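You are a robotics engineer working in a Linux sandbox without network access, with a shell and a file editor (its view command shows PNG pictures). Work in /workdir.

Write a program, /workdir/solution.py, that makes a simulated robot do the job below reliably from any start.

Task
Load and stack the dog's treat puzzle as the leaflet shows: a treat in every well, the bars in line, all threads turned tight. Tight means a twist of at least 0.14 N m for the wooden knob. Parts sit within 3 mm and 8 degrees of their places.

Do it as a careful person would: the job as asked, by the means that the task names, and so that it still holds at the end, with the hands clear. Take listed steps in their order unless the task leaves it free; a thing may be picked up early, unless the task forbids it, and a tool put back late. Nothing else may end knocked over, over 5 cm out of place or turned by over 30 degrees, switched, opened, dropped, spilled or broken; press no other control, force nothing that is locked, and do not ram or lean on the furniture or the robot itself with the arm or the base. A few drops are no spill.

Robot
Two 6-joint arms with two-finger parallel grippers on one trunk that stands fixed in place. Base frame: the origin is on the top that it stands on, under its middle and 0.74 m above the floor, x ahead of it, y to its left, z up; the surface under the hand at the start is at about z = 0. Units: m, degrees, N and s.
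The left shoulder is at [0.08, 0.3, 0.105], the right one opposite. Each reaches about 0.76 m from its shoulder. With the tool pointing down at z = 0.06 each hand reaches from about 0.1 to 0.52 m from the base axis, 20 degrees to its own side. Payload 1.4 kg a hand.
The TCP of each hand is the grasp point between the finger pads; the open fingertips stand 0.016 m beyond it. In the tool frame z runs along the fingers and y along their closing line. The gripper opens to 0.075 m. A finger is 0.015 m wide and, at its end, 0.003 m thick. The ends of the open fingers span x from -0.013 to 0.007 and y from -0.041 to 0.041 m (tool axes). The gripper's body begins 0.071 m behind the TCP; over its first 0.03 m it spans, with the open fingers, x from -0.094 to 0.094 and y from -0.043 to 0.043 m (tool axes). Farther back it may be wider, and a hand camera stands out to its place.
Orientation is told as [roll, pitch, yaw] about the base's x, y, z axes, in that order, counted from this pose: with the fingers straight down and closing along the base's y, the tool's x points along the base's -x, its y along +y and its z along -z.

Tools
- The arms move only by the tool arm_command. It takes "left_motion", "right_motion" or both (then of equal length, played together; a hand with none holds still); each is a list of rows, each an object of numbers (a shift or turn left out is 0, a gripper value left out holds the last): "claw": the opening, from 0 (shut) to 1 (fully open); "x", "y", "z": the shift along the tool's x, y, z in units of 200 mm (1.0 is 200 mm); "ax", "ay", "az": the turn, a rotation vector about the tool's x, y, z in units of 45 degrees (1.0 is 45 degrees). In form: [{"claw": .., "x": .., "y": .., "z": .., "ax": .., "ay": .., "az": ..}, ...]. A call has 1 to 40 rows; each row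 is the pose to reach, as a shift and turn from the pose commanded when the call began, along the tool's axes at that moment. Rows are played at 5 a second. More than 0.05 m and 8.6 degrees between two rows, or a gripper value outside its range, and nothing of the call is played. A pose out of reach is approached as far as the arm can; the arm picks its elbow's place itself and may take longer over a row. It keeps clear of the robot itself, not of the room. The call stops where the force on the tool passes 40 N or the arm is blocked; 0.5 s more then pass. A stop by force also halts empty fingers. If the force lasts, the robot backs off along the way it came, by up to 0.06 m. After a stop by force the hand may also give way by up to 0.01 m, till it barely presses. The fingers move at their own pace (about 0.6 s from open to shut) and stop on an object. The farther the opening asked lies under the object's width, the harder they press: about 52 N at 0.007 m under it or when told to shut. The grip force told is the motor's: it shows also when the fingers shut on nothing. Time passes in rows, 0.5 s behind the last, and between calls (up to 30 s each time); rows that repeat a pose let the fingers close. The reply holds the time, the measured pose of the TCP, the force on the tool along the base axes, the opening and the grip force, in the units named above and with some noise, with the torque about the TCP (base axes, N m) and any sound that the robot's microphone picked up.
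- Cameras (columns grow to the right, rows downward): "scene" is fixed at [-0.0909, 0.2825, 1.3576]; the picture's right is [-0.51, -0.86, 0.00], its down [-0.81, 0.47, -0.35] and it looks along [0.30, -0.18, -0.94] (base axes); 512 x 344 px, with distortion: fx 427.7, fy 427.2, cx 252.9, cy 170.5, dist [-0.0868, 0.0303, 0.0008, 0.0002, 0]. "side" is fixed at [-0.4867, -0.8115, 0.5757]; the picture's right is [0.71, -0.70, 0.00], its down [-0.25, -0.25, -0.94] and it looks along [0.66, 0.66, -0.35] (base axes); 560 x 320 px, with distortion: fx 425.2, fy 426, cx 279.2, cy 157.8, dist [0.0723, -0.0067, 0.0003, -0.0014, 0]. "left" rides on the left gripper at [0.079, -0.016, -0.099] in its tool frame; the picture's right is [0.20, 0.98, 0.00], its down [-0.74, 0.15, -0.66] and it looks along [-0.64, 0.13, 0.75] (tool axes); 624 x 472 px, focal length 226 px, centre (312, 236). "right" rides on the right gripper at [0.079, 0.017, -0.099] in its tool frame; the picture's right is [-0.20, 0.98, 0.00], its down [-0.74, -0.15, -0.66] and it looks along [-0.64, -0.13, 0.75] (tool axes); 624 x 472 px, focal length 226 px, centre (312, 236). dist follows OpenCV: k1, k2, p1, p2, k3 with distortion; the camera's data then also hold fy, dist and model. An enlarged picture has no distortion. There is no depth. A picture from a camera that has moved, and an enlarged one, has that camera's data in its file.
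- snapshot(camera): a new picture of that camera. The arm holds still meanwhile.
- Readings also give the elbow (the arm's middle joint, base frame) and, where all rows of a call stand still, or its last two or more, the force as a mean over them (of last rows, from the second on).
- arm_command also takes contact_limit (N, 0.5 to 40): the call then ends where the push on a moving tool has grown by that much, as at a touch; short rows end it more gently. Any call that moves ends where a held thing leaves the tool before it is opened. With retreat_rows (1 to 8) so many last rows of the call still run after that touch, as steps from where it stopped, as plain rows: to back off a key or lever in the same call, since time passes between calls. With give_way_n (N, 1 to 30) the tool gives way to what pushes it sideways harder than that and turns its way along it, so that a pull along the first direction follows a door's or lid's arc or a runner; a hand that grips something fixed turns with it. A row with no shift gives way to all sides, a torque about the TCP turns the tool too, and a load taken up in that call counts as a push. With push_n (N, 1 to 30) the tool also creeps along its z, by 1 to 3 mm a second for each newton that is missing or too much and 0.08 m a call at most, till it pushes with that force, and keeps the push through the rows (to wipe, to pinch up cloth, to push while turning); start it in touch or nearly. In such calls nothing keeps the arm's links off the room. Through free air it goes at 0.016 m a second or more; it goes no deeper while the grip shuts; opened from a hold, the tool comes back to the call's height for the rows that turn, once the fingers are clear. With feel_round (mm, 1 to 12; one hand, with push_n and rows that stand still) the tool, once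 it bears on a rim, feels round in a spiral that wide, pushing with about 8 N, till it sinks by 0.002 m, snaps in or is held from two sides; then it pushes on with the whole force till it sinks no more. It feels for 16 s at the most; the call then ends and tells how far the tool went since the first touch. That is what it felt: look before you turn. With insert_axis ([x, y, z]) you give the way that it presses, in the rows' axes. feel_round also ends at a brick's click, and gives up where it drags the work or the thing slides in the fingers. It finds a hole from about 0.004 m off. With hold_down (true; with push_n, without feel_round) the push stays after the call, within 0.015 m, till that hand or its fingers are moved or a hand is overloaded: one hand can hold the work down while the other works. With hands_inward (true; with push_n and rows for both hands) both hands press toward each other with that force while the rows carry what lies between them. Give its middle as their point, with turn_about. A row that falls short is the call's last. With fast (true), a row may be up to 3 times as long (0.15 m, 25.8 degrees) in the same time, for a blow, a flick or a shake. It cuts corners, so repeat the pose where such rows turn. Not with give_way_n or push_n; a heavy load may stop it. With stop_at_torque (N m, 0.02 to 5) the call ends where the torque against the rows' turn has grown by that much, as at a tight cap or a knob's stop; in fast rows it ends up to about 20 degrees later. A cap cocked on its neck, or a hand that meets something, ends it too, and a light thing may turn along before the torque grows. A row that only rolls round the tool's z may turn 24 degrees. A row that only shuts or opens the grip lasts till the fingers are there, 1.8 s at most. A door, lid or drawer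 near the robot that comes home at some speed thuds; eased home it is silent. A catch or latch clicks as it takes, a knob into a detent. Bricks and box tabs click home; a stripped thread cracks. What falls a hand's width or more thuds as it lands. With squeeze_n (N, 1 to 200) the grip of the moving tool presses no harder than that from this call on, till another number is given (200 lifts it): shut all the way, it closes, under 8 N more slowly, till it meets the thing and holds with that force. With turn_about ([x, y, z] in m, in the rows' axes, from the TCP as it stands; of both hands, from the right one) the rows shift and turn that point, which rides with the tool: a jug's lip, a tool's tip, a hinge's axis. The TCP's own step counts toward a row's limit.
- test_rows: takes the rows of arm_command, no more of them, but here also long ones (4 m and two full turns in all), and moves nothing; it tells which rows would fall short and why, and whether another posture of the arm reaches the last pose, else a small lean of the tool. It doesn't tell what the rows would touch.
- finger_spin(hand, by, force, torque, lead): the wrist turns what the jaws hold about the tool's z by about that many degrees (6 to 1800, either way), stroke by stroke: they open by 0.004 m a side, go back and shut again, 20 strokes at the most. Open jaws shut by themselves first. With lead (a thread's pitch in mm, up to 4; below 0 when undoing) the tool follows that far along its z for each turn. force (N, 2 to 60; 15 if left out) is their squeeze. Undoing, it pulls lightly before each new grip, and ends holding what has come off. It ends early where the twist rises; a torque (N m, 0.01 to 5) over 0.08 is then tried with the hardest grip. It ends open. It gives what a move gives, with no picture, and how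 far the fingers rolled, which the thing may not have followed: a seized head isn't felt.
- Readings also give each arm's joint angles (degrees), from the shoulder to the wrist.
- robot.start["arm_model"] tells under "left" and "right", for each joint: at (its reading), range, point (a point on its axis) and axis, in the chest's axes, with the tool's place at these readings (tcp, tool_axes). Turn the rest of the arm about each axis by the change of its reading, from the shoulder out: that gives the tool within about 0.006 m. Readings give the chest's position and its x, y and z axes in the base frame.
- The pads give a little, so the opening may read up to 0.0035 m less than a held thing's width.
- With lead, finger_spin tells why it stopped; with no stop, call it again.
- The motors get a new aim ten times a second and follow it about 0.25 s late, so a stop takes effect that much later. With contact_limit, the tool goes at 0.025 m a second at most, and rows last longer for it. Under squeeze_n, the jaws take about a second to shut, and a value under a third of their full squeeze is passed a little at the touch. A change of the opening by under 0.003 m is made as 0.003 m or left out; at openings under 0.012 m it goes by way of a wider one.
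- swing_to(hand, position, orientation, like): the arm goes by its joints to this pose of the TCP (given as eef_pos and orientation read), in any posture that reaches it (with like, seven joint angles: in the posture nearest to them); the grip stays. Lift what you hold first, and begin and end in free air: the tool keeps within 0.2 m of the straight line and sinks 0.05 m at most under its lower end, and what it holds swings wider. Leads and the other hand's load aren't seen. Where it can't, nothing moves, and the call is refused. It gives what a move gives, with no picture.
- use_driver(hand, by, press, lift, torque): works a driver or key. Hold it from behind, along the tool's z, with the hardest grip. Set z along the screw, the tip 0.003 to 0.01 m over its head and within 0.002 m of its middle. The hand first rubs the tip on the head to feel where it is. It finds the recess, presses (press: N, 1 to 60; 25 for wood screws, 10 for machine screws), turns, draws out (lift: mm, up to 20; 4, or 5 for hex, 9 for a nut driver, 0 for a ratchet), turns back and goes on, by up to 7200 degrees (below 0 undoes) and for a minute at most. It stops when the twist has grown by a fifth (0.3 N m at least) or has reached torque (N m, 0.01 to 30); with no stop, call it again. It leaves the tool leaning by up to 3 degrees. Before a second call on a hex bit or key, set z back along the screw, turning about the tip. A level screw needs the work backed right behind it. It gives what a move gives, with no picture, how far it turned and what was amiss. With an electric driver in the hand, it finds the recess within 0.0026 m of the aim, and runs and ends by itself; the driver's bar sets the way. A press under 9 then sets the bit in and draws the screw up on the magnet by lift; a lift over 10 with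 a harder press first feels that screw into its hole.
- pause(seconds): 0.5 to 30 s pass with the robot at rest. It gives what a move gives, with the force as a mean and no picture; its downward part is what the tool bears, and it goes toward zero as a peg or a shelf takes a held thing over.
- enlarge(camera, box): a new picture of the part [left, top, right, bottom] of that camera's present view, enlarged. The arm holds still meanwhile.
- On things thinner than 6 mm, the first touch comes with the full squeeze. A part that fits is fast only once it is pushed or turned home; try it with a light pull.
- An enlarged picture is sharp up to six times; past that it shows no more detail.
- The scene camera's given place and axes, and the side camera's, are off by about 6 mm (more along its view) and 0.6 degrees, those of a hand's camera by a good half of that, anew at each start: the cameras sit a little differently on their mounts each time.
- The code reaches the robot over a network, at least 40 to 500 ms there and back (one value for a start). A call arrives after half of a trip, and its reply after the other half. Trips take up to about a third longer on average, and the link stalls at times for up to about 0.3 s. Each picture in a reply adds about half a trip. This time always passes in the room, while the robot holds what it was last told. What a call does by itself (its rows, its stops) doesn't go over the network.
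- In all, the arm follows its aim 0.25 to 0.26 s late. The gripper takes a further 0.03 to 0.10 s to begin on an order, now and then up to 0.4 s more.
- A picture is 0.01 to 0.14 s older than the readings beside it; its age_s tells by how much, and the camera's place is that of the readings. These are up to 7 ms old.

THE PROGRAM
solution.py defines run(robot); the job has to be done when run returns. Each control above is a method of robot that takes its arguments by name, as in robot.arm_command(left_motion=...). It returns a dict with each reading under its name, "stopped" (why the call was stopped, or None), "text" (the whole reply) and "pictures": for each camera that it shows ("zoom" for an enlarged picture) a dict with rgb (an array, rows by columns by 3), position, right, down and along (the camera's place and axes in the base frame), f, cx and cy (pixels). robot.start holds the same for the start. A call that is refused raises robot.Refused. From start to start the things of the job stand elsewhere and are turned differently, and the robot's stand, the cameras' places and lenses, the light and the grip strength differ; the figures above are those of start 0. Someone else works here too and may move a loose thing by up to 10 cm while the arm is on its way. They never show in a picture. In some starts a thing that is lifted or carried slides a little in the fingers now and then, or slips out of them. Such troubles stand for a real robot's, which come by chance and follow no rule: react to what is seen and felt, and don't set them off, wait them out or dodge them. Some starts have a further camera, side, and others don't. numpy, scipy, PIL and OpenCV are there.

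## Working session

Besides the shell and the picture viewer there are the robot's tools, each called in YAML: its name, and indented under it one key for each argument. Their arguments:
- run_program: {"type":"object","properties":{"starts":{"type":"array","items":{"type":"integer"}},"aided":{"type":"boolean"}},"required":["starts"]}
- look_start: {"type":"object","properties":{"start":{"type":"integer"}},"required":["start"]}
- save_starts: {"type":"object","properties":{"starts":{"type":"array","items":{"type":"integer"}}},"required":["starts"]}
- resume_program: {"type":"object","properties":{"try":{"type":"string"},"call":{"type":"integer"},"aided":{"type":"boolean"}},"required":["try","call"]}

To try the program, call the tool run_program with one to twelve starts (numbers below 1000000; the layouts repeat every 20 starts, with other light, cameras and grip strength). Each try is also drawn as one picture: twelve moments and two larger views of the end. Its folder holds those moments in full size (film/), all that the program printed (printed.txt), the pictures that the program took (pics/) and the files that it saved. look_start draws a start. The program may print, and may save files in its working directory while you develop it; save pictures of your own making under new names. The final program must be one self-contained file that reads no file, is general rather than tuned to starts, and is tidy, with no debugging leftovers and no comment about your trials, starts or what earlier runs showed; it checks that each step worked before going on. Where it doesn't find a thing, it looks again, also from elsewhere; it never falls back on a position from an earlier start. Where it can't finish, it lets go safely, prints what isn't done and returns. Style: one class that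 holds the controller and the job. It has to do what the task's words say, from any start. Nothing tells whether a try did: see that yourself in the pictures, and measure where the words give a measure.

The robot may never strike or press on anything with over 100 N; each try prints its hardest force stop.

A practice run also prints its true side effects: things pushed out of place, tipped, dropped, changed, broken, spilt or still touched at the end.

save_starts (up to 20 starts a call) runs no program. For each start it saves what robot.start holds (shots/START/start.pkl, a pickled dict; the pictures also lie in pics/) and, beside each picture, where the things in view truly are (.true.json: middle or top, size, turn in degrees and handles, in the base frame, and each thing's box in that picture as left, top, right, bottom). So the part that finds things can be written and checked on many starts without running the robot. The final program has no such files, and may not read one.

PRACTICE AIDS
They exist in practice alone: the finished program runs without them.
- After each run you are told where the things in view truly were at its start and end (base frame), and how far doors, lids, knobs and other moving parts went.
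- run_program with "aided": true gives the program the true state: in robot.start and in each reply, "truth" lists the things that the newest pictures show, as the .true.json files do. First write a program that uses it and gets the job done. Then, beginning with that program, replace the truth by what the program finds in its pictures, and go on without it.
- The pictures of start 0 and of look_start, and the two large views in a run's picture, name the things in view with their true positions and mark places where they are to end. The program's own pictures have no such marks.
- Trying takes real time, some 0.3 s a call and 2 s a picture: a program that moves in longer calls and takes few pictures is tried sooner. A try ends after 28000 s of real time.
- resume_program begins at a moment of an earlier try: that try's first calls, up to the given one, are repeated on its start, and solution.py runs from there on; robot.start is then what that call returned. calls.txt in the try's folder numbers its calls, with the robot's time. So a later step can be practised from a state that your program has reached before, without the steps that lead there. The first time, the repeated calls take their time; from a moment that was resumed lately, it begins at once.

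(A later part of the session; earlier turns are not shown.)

View /workdir/view/m.png

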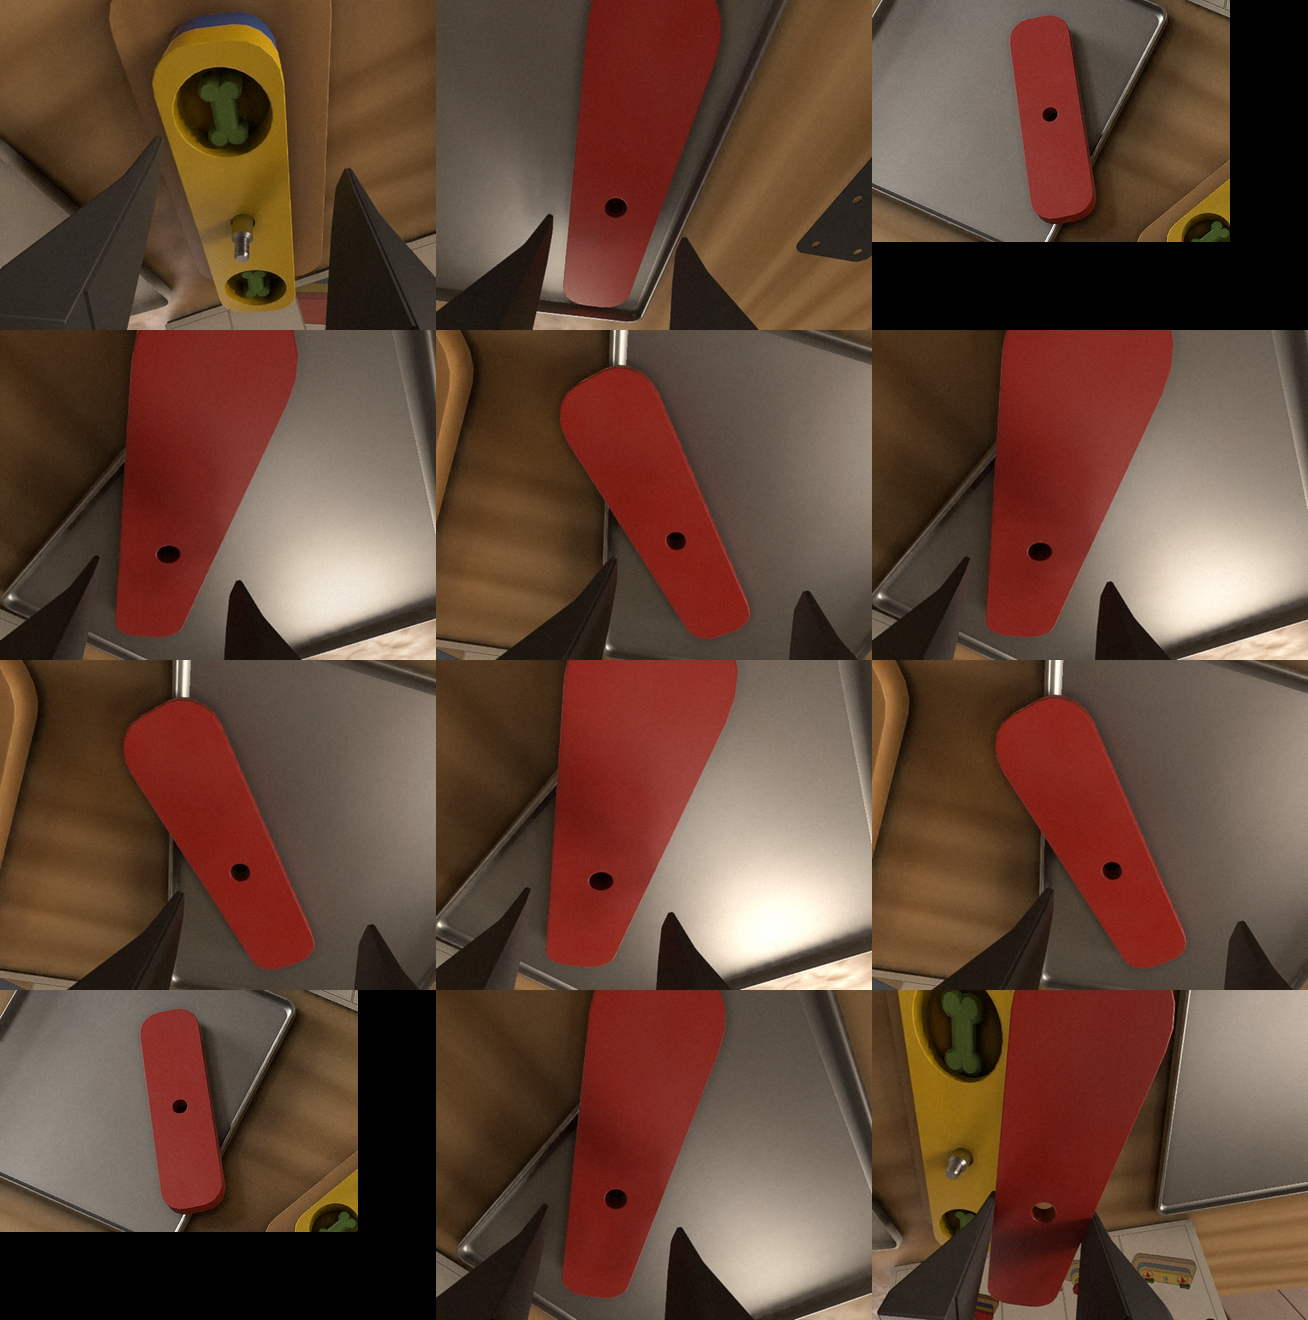

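```bash
cd /workdir && ls -la src && sed -n 1,520p solution.py
```

```text
total 112
drwxr-xr-x 2 agent agent  4096 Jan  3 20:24 .
drwxr-xr-x 9 agent agent  4096 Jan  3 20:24 ..
-rw-r--r-- 1 agent agent 12825 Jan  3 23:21 00_head.py
-rw-r--r-- 1 agent agent 10581 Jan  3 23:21 10_core.py
-rw-r--r-- 1 agent agent  8835 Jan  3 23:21 20_motion.py
-rw-r--r-- 1 agent agent 10959 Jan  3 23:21 30_vision.py
-rw-r--r-- 1 agent agent 12289 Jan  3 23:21 40_survey.py
-rw-r--r-- 1 agent agent  7589 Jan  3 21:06 50_plan.py
-rw-r--r-- 1 agent agent 17014 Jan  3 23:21 60_actions.py
-rw-r--r-- 1 agent agent  4091 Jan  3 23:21 70_job.py
-rw-r--r-- 1 agent agent    50 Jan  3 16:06 99_run.py
"""Loads and stacks the dog's treat puzzle.

The scene camera finds the things. Edge models of the parts, fitted to the pictures, feed one Kalman
filter that holds the poses of all things together with the errors of the arms and cameras. The arms
are driven in joint space with their friction compensated, and every step is checked by eye.
"""
from collections import Counter, namedtuple
from contextlib import suppress
from types import SimpleNamespace

import cv2
import numpy as np
from scipy.ndimage import distance_transform_edt
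from scipy.optimize import linprog
from scipy.spatial.transform import Rotation

HANDS = ("left", "right")
DOWN = np.diag([-1.0, 1.0, -1.0, 1.0])
FULL_OPENING = 0.075
JOINTS = [0, 1, 3, 4, 5, 6]
FRICTION_LAG = np.radians([0.38, 0, 0.55, 0.38, 0.3, 0.3])
LAG_PER_METRE_OF_REACH = np.radians([0, 1.8, 0, 0, 0, 0])
LEAST_ELBOW_BEND = np.radians(36)
SHOULDER_PLAY = np.radians(0.14)
WOBBLE = np.radians([0.08, 0.05, 0.05, 0.1, 0.1, 0.1])
NUDGE = 1e-6

WORKSPACE = np.array([[0.08, 0.6], [-0.51, 0.6]])
WELL_OFFSET = 0.068
WELL_DEPTH = 0.017
POST_TOP = 0.099
TRAY_FLOOR = 0.004
FINGERTIP = np.array([0.003, 0, 0.016])

# Colours as the logarithms of red over green and of green over blue; the glossy bars' are taken pale, as in glare.
COLOURS = {"beige": (0.28, 0.5), "brown": (0.49, 0.35), "green": (-0.2, 0.75), "grey": (0.06, 0.1),
           "blue": (-0.25, -0.33), "yellow": (0.2, 0.95), "red": (0.72, 0.1)}
# Each thing's kind and colour.
SORTS = {"treat tray": ("treat tray", "grey"), "parts tray": ("parts tray", "grey"), "base": ("base", "beige"),
         "blue bar": ("bar", "blue"), "yellow bar": ("bar", "yellow"), "red bar": ("cover", "red"),
         "knob": ("knob", "beige"),
         **{f"{colour} treat {i}": ("treat", colour) for colour in ("beige", "brown", "green") for i in (1, 2)}}
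FURNISHINGS = ("treat tray", "parts tray", "base")
BARS = ("blue bar", "yellow bar", "red bar")
LARGE = FURNISHINGS + BARS

# The leaflet's steps: what goes on what, how far along its length and how far above its underside.
Seat = namedtuple("Seat", "part support along height")
SEATS = [Seat("beige treat", "base", WELL_OFFSET, 0.028 - WELL_DEPTH),
         Seat("beige treat", "base", -WELL_OFFSET, 0.028 - WELL_DEPTH),
         Seat("blue bar", "base", 0, 0.028),
         Seat("brown treat", "blue bar", WELL_OFFSET, 0.022 - WELL_DEPTH),
         Seat("brown treat", "blue bar", -WELL_OFFSET, 0.022 - WELL_DEPTH),
         Seat("yellow bar", "base", 0, 0.05),
         Seat("green treat", "yellow bar", WELL_OFFSET, 0.022 - WELL_DEPTH),
         Seat("green treat", "yellow bar", -WELL_OFFSET, 0.022 - WELL_DEPTH),
         Seat("red bar", "base", 0, 0.072),
         Seat("knob", "base", 0, 0.086)]
COVER_SEAT, KNOB_SEAT = SEATS[-2:]

# Ways to take each kind of part: the tool's turn, the fingertips' shift and height, the part's width there, the room
# to leave between it and the two fingers, and the tool's tilts about the closing line (best first).
Grip = namedtuple("Grip", "turn shift tip width plays tilts")
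TREAT_PLAYS = ((0.0075, 0.0075), (0.004, 0.004), (0.0018, 0.007), (0.007, 0.0018))
GRIPS = {"treat": [Grip(0, 0, 0.004, 0.017, TREAT_PLAYS, (20, 15, 25, 10, 30, 35, 0, -12)),
                   Grip(90, 0, 0.0045, 0.035, TREAT_PLAYS, (20, 10, 30, 0, -12)),
                   Grip(90, 0.003, 0.0045, 0.035, TREAT_PLAYS, (20, 10, 30, 0)),
                   Grip(0, 0, 0.007, 0.0125, TREAT_PLAYS[2:], (20, 10))],
         "bar": [Grip(0, 0, 0.005, 0.056, ((0.008, 0.008),), (10, 0, 20, 30, -12))],
         "cover": [Grip(0, 0, 0.004, 0.056, ((0.008, 0.008),), (10, 0, 20, 30, -12))],
         "knob": [Grip(0, -0.003, 0.007, 0.035, ((0.01, 0.01), (0.005, 0.005)), (0, 10, 20, 30))],
         **{kind: [Grip(90, 0, tip, 0.035, TREAT_PLAYS, (35, 30, 40)),
                   Grip(-90, -0.003, tip, 0.035, TREAT_PLAYS, (-20, -15, -25))]
            for kind, tip in (("toppled treat", 0.0045), ("toppled knob", 0.009))}}
RIGHTING_TURN = np.radians(57)
HOVER = {"treat": 0.03, "bar": 0.035, "cover": 0.035, "knob": 0.04}
# A treat is held lightly, so that no finger wedges itself between its lobes.
SQUEEZE = {"treat": 12, "bar": 200, "cover": 200, "knob": 30}
Hold = namedtuple("Hold", "ease key hand grasp opening")
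NEAR_VIEW = (0.17, 0.19, 0.21)
FAR_VIEW = (0.26, 0.24, 0.22)

ALLOWED_SHIFT = 0.003
ALLOWED_TURN = 8
THREAD_LENGTH = 0.008
HALF_STROKE = np.radians(100)
LEAST_TWIST = 0.2
FINAL_TWIST = 0.28
MOST_SETBACKS = 6


def frame(position=(0, 0, 0), rotvec=(0, 0, 0)):
    """Homogeneous transforms; leading dimensions are kept."""
    position, rotvec = np.broadcast_arrays(np.asarray(position, float), np.asarray(rotvec, float))
    pose = np.tile(np.eye(4), position.shape[:-1] + (1, 1))
    pose[..., :3, :3] = Rotation.from_rotvec(rotvec.reshape(-1, 3).copy()).as_matrix().reshape(rotvec.shape + (3,))
    pose[..., :3, 3] = position
    return pose


def turn(axis, angle):
    return frame(rotvec=np.multiply.outer(angle, np.eye(3)["xyz".index(axis)]))


def up(height):
    return frame(np.multiply.outer(height, [0, 0, 1]))


def disc(x, y, radius, bottom, top):
    return (x, y, radius, radius, radius, bottom, top)


def shape(solids, holes=(), spacing=0.005, fillet=0.0, folds=2):
    """Upright prisms (x, y, half length, half width, corner radius, bottom, top) grown by a fillet, less holes."""
    small, (bottom, top) = solids[0][2] < 0.02, solids[0][5:]
    return SimpleNamespace(solids=solids, holes=holes, spacing=spacing, fillet=fillet, small=small,
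                           height=top + fillet, rim=(bottom + top) / 2 if small else top, posture=np.eye(4),
                           symmetries=turn("z", np.arange(folds) * 2 * np.pi / folds))


def toppled(form, degrees, middle, folds):
    """A small shape rolled onto its side, with its middle at the given height."""
    posture = up(middle) @ turn("x", np.radians(degrees)) @ up(-form.rim)
    return SimpleNamespace(**dict(vars(form), posture=posture, rim=middle, height=1.5 * middle,
                                  symmetries=form.symmetries[:folds]))


def wells(top):
    return [disc(side * WELL_OFFSET, 0, 0.022, top - WELL_DEPTH, top) for side in (1, -1)]


def tray(half_length, half_width):
    return shape([(0, 0, half_length, half_width, 0.012, 0.002, 0.0135)],
                 [(0, 0, half_length - 0.0025, half_width - 0.0025, 0.006, TRAY_FLOOR, 0.014)], 0.006, 0.0005)


SHAPES = {
    "base": shape([(0, 0, 0.12, 0.055, 0.025, 0.003, 0.028), disc(0, 0, 0.006, 0.028, 0.085),
                   disc(0, 0, 0.004, 0.087, POST_TOP)], wells(0.028)),
    "bar": shape([(0, 0, 0.1, 0.028, 0.0205, 0, 0.022)], wells(0.022) + [disc(0, 0, 0.0066, -0.01, 0.022)]),
    "cover": shape([(0, 0, 0.1, 0.028, 0.0205, 0, 0.014)], [disc(0, 0, 0.0066, -0.01, 0.014)]),
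    "treat": shape([(0, 0, 0.0125, 0.0031, 0.001, 0.0025, 0.0105)]
                   + [disc(x, y, 0.0029, 0.0025, 0.0105) for x in (-0.0119, 0.0119) for y in (-0.0041, 0.0041)],
                   spacing=0.0008, fillet=0.0025),
    "knob": shape([disc(0, 0, 0.0143, 0.018, 0.0285), disc(0, 0, 0.009, 0.0022, 0.016)],
                  spacing=0.0015, fillet=0.003, folds=12),
    "treat tray": tray(0.1195, 0.0995),
    "parts tray": tray(0.1345, 0.1245),
}
SHAPES["toppled treat"] = toppled(SHAPES["treat"], 90, 0.0095, folds=2)
SHAPES["toppled knob"] = toppled(SHAPES["knob"], 68, 0.0194, folds=1)

# Straight stretches of one finger's outline, in the tool frame with y counted from its pad.
FINGER_EDGES = 1e-3 * np.array([[[6.8, 3.55, 11], [6.8, 6.77, -7]],
                                [[7.05, 9.57, -17], [7.15, 17.46, -36]],
                                [[-16.5, 0.17, 2], [-37.9, 1.56, -22]],
                                [[6.1, 0.5, 16], [6.1, 1.1, 16]]])
# Cuts through one finger: z, least x, greatest x, thickness.
FINGER_CUTS = 1e-3 * np.array([[16, -0.5, 6.3, 2.7], [2, -16.5, 6.8, 5.2], [-13, -30, 7, 8], [-27, -43, 7, 13.7],
                               [-42, -68, 7, 20], [-48, -94, 7, 22], [-60, -94, 7, 22]])


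def inverse(pose):
    return np.linalg.inv(pose)


def rotvec_of(pose):
    return Rotation.from_matrix(pose[..., :3, :3].reshape(-1, 3, 3)).as_rotvec().reshape(pose.shape[:-2] + (3,))


def heading(pose):
    return np.arctan2(pose[..., 1, 0], pose[..., 0, 0])


def lean(pose):
    return np.arccos(np.clip(pose[..., 2, 2], -1, 1))


def wrap(angle, period=2 * np.pi):
    return (angle + period / 2) % period - period / 2


def apply(pose, points):
    return points @ np.swapaxes(pose[..., :3, :3], -1, -2) + pose[..., None, :3, 3]


def unit(vectors):
    return vectors / (np.linalg.norm(vectors, axis=-1, keepdims=True) + 1e-12)


def prism_distance(prism, points):
    x, y, half_length, half_width, radius, bottom, top = prism
    along = np.abs(points[..., 0] - x) - half_length + radius
    across = np.abs(points[..., 1] - y) - half_width + radius
    side = np.hypot(np.maximum(along, 0), np.maximum(across, 0)) + np.minimum(np.maximum(along, across), 0) - radius
    end = np.maximum(bottom - points[..., 2], points[..., 2] - top)
    return np.hypot(np.maximum(side, 0), np.maximum(end, 0)) + np.minimum(np.maximum(side, end), 0)


def shape_distance(form, points):
    """Signed distance of points, given in the shape's own frame."""
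    points = apply(inverse(form.posture), points)
    distance = np.min([prism_distance(solid, points) for solid in form.solids], axis=0) - form.fillet
    for hole in form.holes:
        distance = np.maximum(distance, -prism_distance(hole[:6] + (1.0,), points))
    return distance


def outline(prism, spacing):
    """Points around a prism at height 0 and their outward normals."""
    x, y, half_length, half_width, radius = prism[:5]
    core = np.array([half_length - radius, half_width - radius, 0])
    count = max(4, round(np.pi / 2 * radius / spacing))
    points, normals = [], []
    for quarter in range(4):
        angles = (quarter + np.append(np.arange(count) + 0.5, [count, count + 0.5]) / count) * np.pi / 2
        ways = np.stack([np.cos(angles), np.sin(angles), 0 * angles], axis=1)
        corner, following = core * np.sign(ways[0]), core * np.sign(ways[-1])
        steps = round(np.linalg.norm(following - corner) / spacing)
        points += [corner] * count + [corner + (following - corner) * (i + 0.5) / steps for i in range(steps)]
        normals += list(ways[:count]) + [ways[count]] * steps
    return np.array(points) + radius * np.array(normals) + [x, y, 0], np.array(normals)


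def footprint(form):
    """Points around a shape's underside, a little way in from its edge."""
    rings = [(*outline(solid, 2 * form.spacing), [0, 0, height])
             for solid in form.solids[:None if form.small else 1] for height in solid[5:]]
    points = np.vstack([points - (0.001 if form.small else 0.007) * normals + lift for points, normals, lift in rings])
    return np.unique(apply(form.posture, points) * [1, 1, 0], axis=0)


def sight_gap(form, points, eye):
    """How closely the eye's lines of sight through points pass a shape."""
    return shape_distance(form, points[:, None] + np.linspace(-0.03, 0.03, 31)[:, None] * unit(eye)).min(axis=1)


def edge_points(form, eye):
    """The edges that an eye may see, as rows of point, tangent and outward direction."""
    rows, z, eye = [], np.array([0, 0, 1.0]), apply(inverse(form.posture), eye)[0]
    for solid in form.solids:
        points, normals = outline(solid, form.spacing)
        bottom, top = solid[5:]
        facing = np.sum((eye - points) * normals, axis=1)
        for height, way in ((bottom, -z), (top, z)):
            beyond = (eye - z * height) @ way
            outward = unit(normals * abs(beyond) + np.outer(np.abs(facing), way))
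            rows.append(np.stack([points + z * height, np.cross(z, normals), outward], axis=1)[facing * beyond < 0])
        if not form.fillet:
            rows.append(np.stack([points + z * top, np.cross(z, normals), normals], axis=1)[facing > 0])
        offset = eye - [solid[0], solid[1], eye[2]]
        if solid[2] == solid[4] and np.linalg.norm(offset) > 2 * solid[4]:
            for side in (1, -1):
                normal = turn("z", side * np.arccos(solid[4] / np.linalg.norm(offset)))[:3, :3] @ unit(offset)
                for height in np.arange(bottom + form.spacing, top - form.spacing / 2, 1.5 * form.spacing):
                    rows.append([[[solid[0], solid[1], height] + solid[4] * normal, z, normal]])
    for hole in [] if form.fillet else form.holes:
        points, normals = outline(hole, 0.6 * form.spacing)
        rows.append(np.stack([points + z * hole[6], np.cross(z, normals), z + 0 * normals], axis=1))
    rows = np.concatenate(rows) @ form.posture[:3, :3].T
    rows[:, 0] += form.posture[:3, 3] + form.fillet * rows[:, 2]
    return rows


class TreatPuzzleJob:
    """The controller and the job."""

    def __init__(self, robot):
        self.robot = robot
        self.reply = robot.start
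        self.random = np.random.default_rng(0)
        self.arms, self.mounts = {}, {"scene": self.stated_camera("scene")}
        for hand in HANDS:
            self.set_up_arm(hand)
        self.seated, self.tight = {}, False
        self.attempts = Counter()
        self.forget_all()

    # ---- Kinematics ----

    def set_up_arm(self, hand):
        """Reduces the arm's model to a planar linkage, with points written as radius + i * height."""
        start = self.robot.start
        model = start["arm_model"][hand]
        joints = np.radians(model["at"])[JOINTS]
        points = np.array(model["point"])[JOINTS] + start["chest position"]
        axes = np.array(model["axis"])[JOINTS]
        tool = frame(np.add(model["tcp"], start["chest position"]), rotvec_of(np.transpose(model["tool_axes"])))
        wrist = points[4] + axes[4] * np.dot(points[5] - points[4], axes[4])
        linkage = np.vstack([points[1:4], wrist]) - points[0]
        linkage = linkage @ np.cross(axes[1], [0, 0, 1]) + 1j * linkage[:, 2]
        self.arms[hand] = SimpleNamespace(
            foot=points[0], shoulder=linkage[0], links=np.diff(linkage) * np.exp(1j * np.cumsum(joints[1:4])),
            signs=np.sign([axes[0, 2], axes[4, 0], axes[5, 2]]), tip=tool[:3, :3].T @ (tool[:3, 3] - wrist),
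            limits=np.radians(model["range"])[JOINTS].T, joints=joints, command=tool, load=np.zeros(6), source=None)
        self.mounts[hand] = inverse(tool) @ self.stated_camera(hand)

    def forward(self, hand, joints):
        """The tool's pose as the robot reads it at these joint angles."""
        arm = self.arms[hand]
        pitches = np.cumsum(joints[..., 1:4], axis=-1)
        wrist = arm.shoulder + np.sum(arm.links * np.exp(-1j * pitches), axis=-1)
        return (frame(arm.foot) @ turn("z", arm.signs[0] * joints[..., 0])
                @ frame(np.stack([wrist.real, 0 * wrist.real, wrist.imag], axis=-1))
                @ turn("y", pitches[..., 2] - np.pi) @ turn("x", arm.signs[1] * (joints[..., 4] - np.pi / 2))
                @ turn("z", arm.signs[2] * joints[..., 5]) @ DOWN @ frame(arm.tip))

    def backward(self, hand, pose):
        """The joint angles at which the robot reads this pose, whether within their limits or not."""
        arm = self.arms[hand]
        wrist = frame(-arm.foot) @ pose @ frame(-arm.tip) @ DOWN
        swing = np.arctan2(wrist[..., 1, 3], wrist[..., 0, 3])
        wrist = turn("z", -swing) @ wrist
        pitch = np.arctan2(wrist[..., 0, 2], wrist[..., 2, 2]) + np.pi
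        tilt = -np.arcsin(np.clip(wrist[..., 1, 2], -1, 1))
        roll = np.arctan2(wrist[..., 1, 0], wrist[..., 1, 1])
        span = wrist[..., 0, 3] + 1j * wrist[..., 2, 3] - arm.shoulder - arm.links[2] * np.exp(-1j * pitch)
        upper, fore = np.abs(arm.links[:2])
        rise = np.arccos(np.clip((upper ** 2 + np.abs(span) ** 2 - fore ** 2) / (2 * upper * np.abs(span)), -1, 1))
        elbow = upper * np.exp(1j * (np.angle(span) + rise))
        second = np.angle(arm.links[0] / elbow)
        third = wrap(np.angle(arm.links[1] / (span - elbow)) - second)
        return np.stack([arm.signs[0] * swing, second, third, pitch - second - third,
                         arm.signs[1] * tilt + np.pi / 2, arm.signs[2] * roll], axis=-1)

    def arm_errors(self, hand, joints, state):
        """The estimated joint errors and the displacement of the whole arm."""
        arm, errors = self.arms[hand], state[..., self.slots[hand]]
        reach = np.sum(arm.links * np.exp(-1j * np.cumsum(joints[..., 1:4], axis=-1)), axis=-1).real
        sag = (np.radians(0.25) + errors[..., 12]) * (reach / 0.3 - 1)
        offsets = errors[..., :6] + state[..., self.slots[hand + " wobble"]] + np.multiply.outer(sag, np.eye(6)[1])
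        # A wrong zero of the wrist's pitch turns the hand about its fingertips rather than about the joint.
        shift = errors[..., 6:9] + np.multiply.outer(errors[..., 3], [0.24, 0, -0.045])
        return offsets, frame(arm.foot + shift, errors[..., 9:12]) @ frame(-arm.foot)

    def tool_at(self, hand, joints, state=None):
        """Where the tool truly is at these joint angles."""
        offsets, displacement = self.arm_errors(hand, joints, self.state if state is None else state)
        return displacement @ self.forward(hand, joints + offsets)

    def joints_for(self, hand, pose):
        """The joint angles that truly put the tool at this pose."""
        joints = self.backward(hand, inverse(self.arm_errors(hand, np.zeros(6), self.state)[1]) @ pose)
        return joints - self.arm_errors(hand, joints, self.state)[0]

    def stretch(self, hand, pose):
        return np.linalg.norm(pose[..., :2, 3] - self.arms[hand].foot[:2], axis=-1)

    def joint_room(self, hand, joints):
        """How far the joints are from a limit, in degrees; 4 mm from the robot's own body count as a degree."""
        arm = self.arms[hand]
        spheres = apply(self.forward(hand, joints), np.array([[0.091, self.mounts[hand][1, 3], -0.088],
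                                                              [-0.038, 0, -0.05]]))
        from_foot = np.linalg.norm(spheres - np.clip(spheres, [*arm.foot[:2], 0], [*arm.foot[:2], 0.09]), axis=-1)
        from_trunk = np.linalg.norm(spheres[..., :2], axis=-1)
        body = np.minimum(from_foot - [0.077, 0.14], from_trunk - [0.05, 0.09]).min(axis=-1)
        limits = np.minimum(joints - arm.limits[0], arm.limits[1] - joints).min(axis=-1)
        return np.minimum(np.degrees(np.minimum(limits, joints[..., 2] - LEAST_ELBOW_BEND)), body / 0.004)

    # ---- What is believed about the things ----

    def forget_all(self):
        self.state, self.covariance, self.slots = np.zeros(0), np.zeros((0, 0)), {}
        self.things, self.missing, self.last_seen = {}, set(SORTS), {}
        self.kinds = {name: kind for name, (kind, _) in SORTS.items()}
        self.leaflet_foot, self.calibrated = np.inf, False
        self.reset_belief("scene mount", np.r_[0.005, 0.005, 0.009, np.radians([0.5, 0.5, 0.5])])
        for hand in HANDS:
            # Errors: joint zeros, the foot's shift and tilt, the shoulder's sag, the camera's place on the hand.
            self.reset_belief(hand, np.r_[np.radians([0.5, 0.3, 0.3, 3.5, 1.5, 2]), 0.005, 0.004, 0.005,
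                                          np.radians([0.3, 0.5, 0.01, 0.15])])
            self.reset_belief(hand + " mount", np.r_[0.0025, 0.0025, 0.004, np.radians([0.25, 0.25, 0.25])])
            self.reset_belief(hand + " wobble", WOBBLE)

    def reset_belief(self, name, spread):
        if name not in self.slots:
            self.slots[name] = np.arange(len(spread)) + len(self.state)
            self.state = np.pad(self.state, (0, len(spread)))
            self.covariance = np.pad(self.covariance, (0, len(spread)))
        self.fade_belief(name, 0, spread)

    def fade_belief(self, name, kept, spread):
        slot = self.slots[name]
        self.state[slot] *= kept
        self.covariance[slot, :] *= kept
        self.covariance[:, slot] *= kept
        self.covariance[slot, slot] += (1 - kept ** 2) * np.square(spread)

    def believe(self, name, pose, millimetres, degrees, parent=None):
        """Enters a thing at a pose in the base frame; from now on it rides with its parent, a hand or a thing."""
        self.things[name] = SimpleNamespace(parent=parent, anchor=inverse(self.pose(parent)) @ pose)
        self.reset_belief(name, np.r_[1e-3 * np.array(millimetres), np.radians(degrees)])

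    def doubt(self, name, millimetres, degrees):
        """Allows for a thing having moved."""
        slot = self.slots[name]
        self.covariance[slot, slot] += np.square(np.r_[1e-3 * np.array(millimetres), np.radians(degrees)])

    def miss(self, name):
        """Notes that a thing has gone from where it was believed to be."""
        self.missing.add(name)
        self.last_seen[name] = self.pose(name)[:3, 3]

    @staticmethod
    def nudged(state):
        """A state with each of its entries nudged in turn, and last as it is: for taking slopes."""
        return state + NUDGE * np.eye(len(state) + 1, len(state))

    def observe(self, slopes, misses, noise):
        """A filter update from a few measured numbers."""
        spread = slopes @ self.covariance
        gain = np.linalg.solve(spread @ slopes.T + noise ** 2 * np.eye(len(slopes)), spread).T
        self.state, self.covariance = self.state + gain @ misses, self.covariance - gain @ spread

    def pose(self, name, state=None):
        """The true pose of a hand's tool, or of the middle of a thing's underside."""
        state = self.state if state is None else state
        if name is None:
            return np.eye(4)
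        if name in HANDS:
            return self.tool_at(name, self.arms[name].joints, state)
        thing, error = self.things[name], state[..., self.slots[name]]
        return self.pose(thing.parent, state) @ thing.anchor @ frame(error[..., :3], error[..., 3:])

    def form(self, name):
        return SHAPES[self.kinds[name]]

    def upright(self, name):
        return self.kinds[name] == SORTS[name][0]

    def corners(self, name):
        """Points around the bottom and top of a thing, in its own frame."""
        form = self.form(name)
        rings = [(outline(solid, 0.01), height) for solid in form.solids
                 for height in (solid[5] - form.fillet, solid[6] + form.fillet)]
        return apply(form.posture, np.vstack([points + form.fillet * normals + [0, 0, height]
                                              for (points, normals), height in rings]))

    def held_by(self, hand):
        return next((name for name, thing in self.things.items() if thing.parent == hand), None)

    def opening(self, hand):
        return self.reply[hand + "_opening"]

    def present(self, ignored=()):
        return [name for name in self.things if name not in self.missing and name not in ignored]

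    def distance_to(self, names, points):
        """The signed distance of points from the nearest of the things, up to 4 cm."""
        distance = np.full(points.shape[:-1], 0.04)
        for name in names:
            form, pose = self.form(name), self.pose(name)
            near = np.sum((points - pose[:3, 3]) ** 2, axis=-1) < (np.hypot(*form.solids[0][2:4]) + 0.06) ** 2
            distance[near] = np.minimum(distance[near], shape_distance(form, apply(inverse(pose), points[near])))
        return distance

    # ---- Moving ----

    def take_reading(self, reply, swung=None, way=0):
        """Updates the joint angles, refined by the finer position reading and less the shoulder's play."""
        self.reply = reply
        for hand, arm in self.arms.items():
            joints = np.radians(reply[hand + "_joint angles"])[JOINTS]
            places = self.forward(hand, joints + 1e-5 * np.eye(7, 6))[:, :3, 3]
            slope = (places[:6] - places[6]) / 1e-5
            miss = np.array(reply[hand + "_eef_pos"]) - places[6]
            joints += slope @ np.linalg.solve(slope.T @ slope + 0.04 * np.eye(3), miss)
            joints[0] += np.clip(-way if hand == swung else arm.joints[0] - joints[0], -SHOULDER_PLAY, SHOULDER_PLAY)
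            self.fade_belief(hand + " wobble", np.exp(-np.linalg.norm(joints - arm.joints) / 0.5), WOBBLE)
            arm.joints = joints

    def follow(self, hand, path, opening=None, touching=False, **options):
        """Plays a row per set of joint angles, each joint led by the lag that its friction causes."""
        arm = self.arms[hand]
        for first in range(0, len(path), 39):
            part = path[first:first + 39]
            lag = FRICTION_LAG + LAG_PER_METRE_OF_REACH * self.stretch(hand, self.forward(hand, part[-1]))
            commands, previous, ways = [], arm.joints, np.zeros(6)
            for joints in part:
                moving = np.abs(joints - previous) > np.radians(0.1)
                ways = np.where(moving, np.sign(joints - previous), ways)
                previous = np.where(moving, joints, previous)
                commands.append(joints + ways * lag + arm.load)
            commands = np.clip(commands + commands[-1:], arm.limits[0] + 0.01, arm.limits[1] - 0.01)
            poses = self.forward(hand, commands)
            steps = inverse(arm.command) @ poses
            rows = [dict(zip(("x", "y", "z", "ax", "ay", "az"), row))
                    for row in np.c_[steps[:, :3, 3] / 0.2, rotvec_of(steps) / np.radians(45)].tolist()]
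            if opening is not None:
                rows[0]["claw"] = min(opening / FULL_OPENING, 1.0)
            swung = hand if np.ptp(np.append(part[:, 0], arm.joints[0])) > 3 * SHOULDER_PLAY else None
            self.take_reading(self.robot.arm_command(**{hand + "_motion": rows}, **options), swung, ways[0])
            if self.reply["stopped"] or any("out of reach" in key for key in self.reply):
                self.lose_command(hand)
                return False
            arm.command = poses[-1]
            if not touching:
                misses = commands[-1] - arm.joints - ways * lag - arm.load
                arm.load += 0.35 * np.abs(ways) * np.clip(misses, -0.025, 0.025)
        return True

    def lose_command(self, hand):
        """After a call that ended on its own, the robot aims at about where it stands."""
        arm = self.arms[hand]
        arm.command, arm.load = self.forward(hand, arm.joints), np.zeros(6)

    def eased(self, hand, waypoints, speed):
        """Joint angles per row along waypoints, starting and ending gently."""
        poses = self.forward(hand, waypoints)
        steps = inverse(poses[:-1]) @ poses[1:]
        rows = np.maximum(np.linalg.norm(steps[:, :3, 3], axis=1) * 5 / speed,
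                          np.linalg.norm(rotvec_of(steps), axis=1) / np.radians(6))
        marks = np.append(0, np.cumsum(rows + 1e-9))
        count = int(marks[-1]) + (3 if marks[-1] > 0.5 else 1)
        pace = np.minimum(1, np.minimum(np.arange(count) + 1, np.arange(count)[::-1] + 0.5) / 2)
        wanted = np.cumsum(pace) / pace.sum() * marks[-1]
        return np.stack([np.interp(wanted, marks, column) for column in waypoints.T], axis=1)

    def straight(self, hand, pose, speed=0.06, **options):
        """Moves the tool along a straight line."""
```

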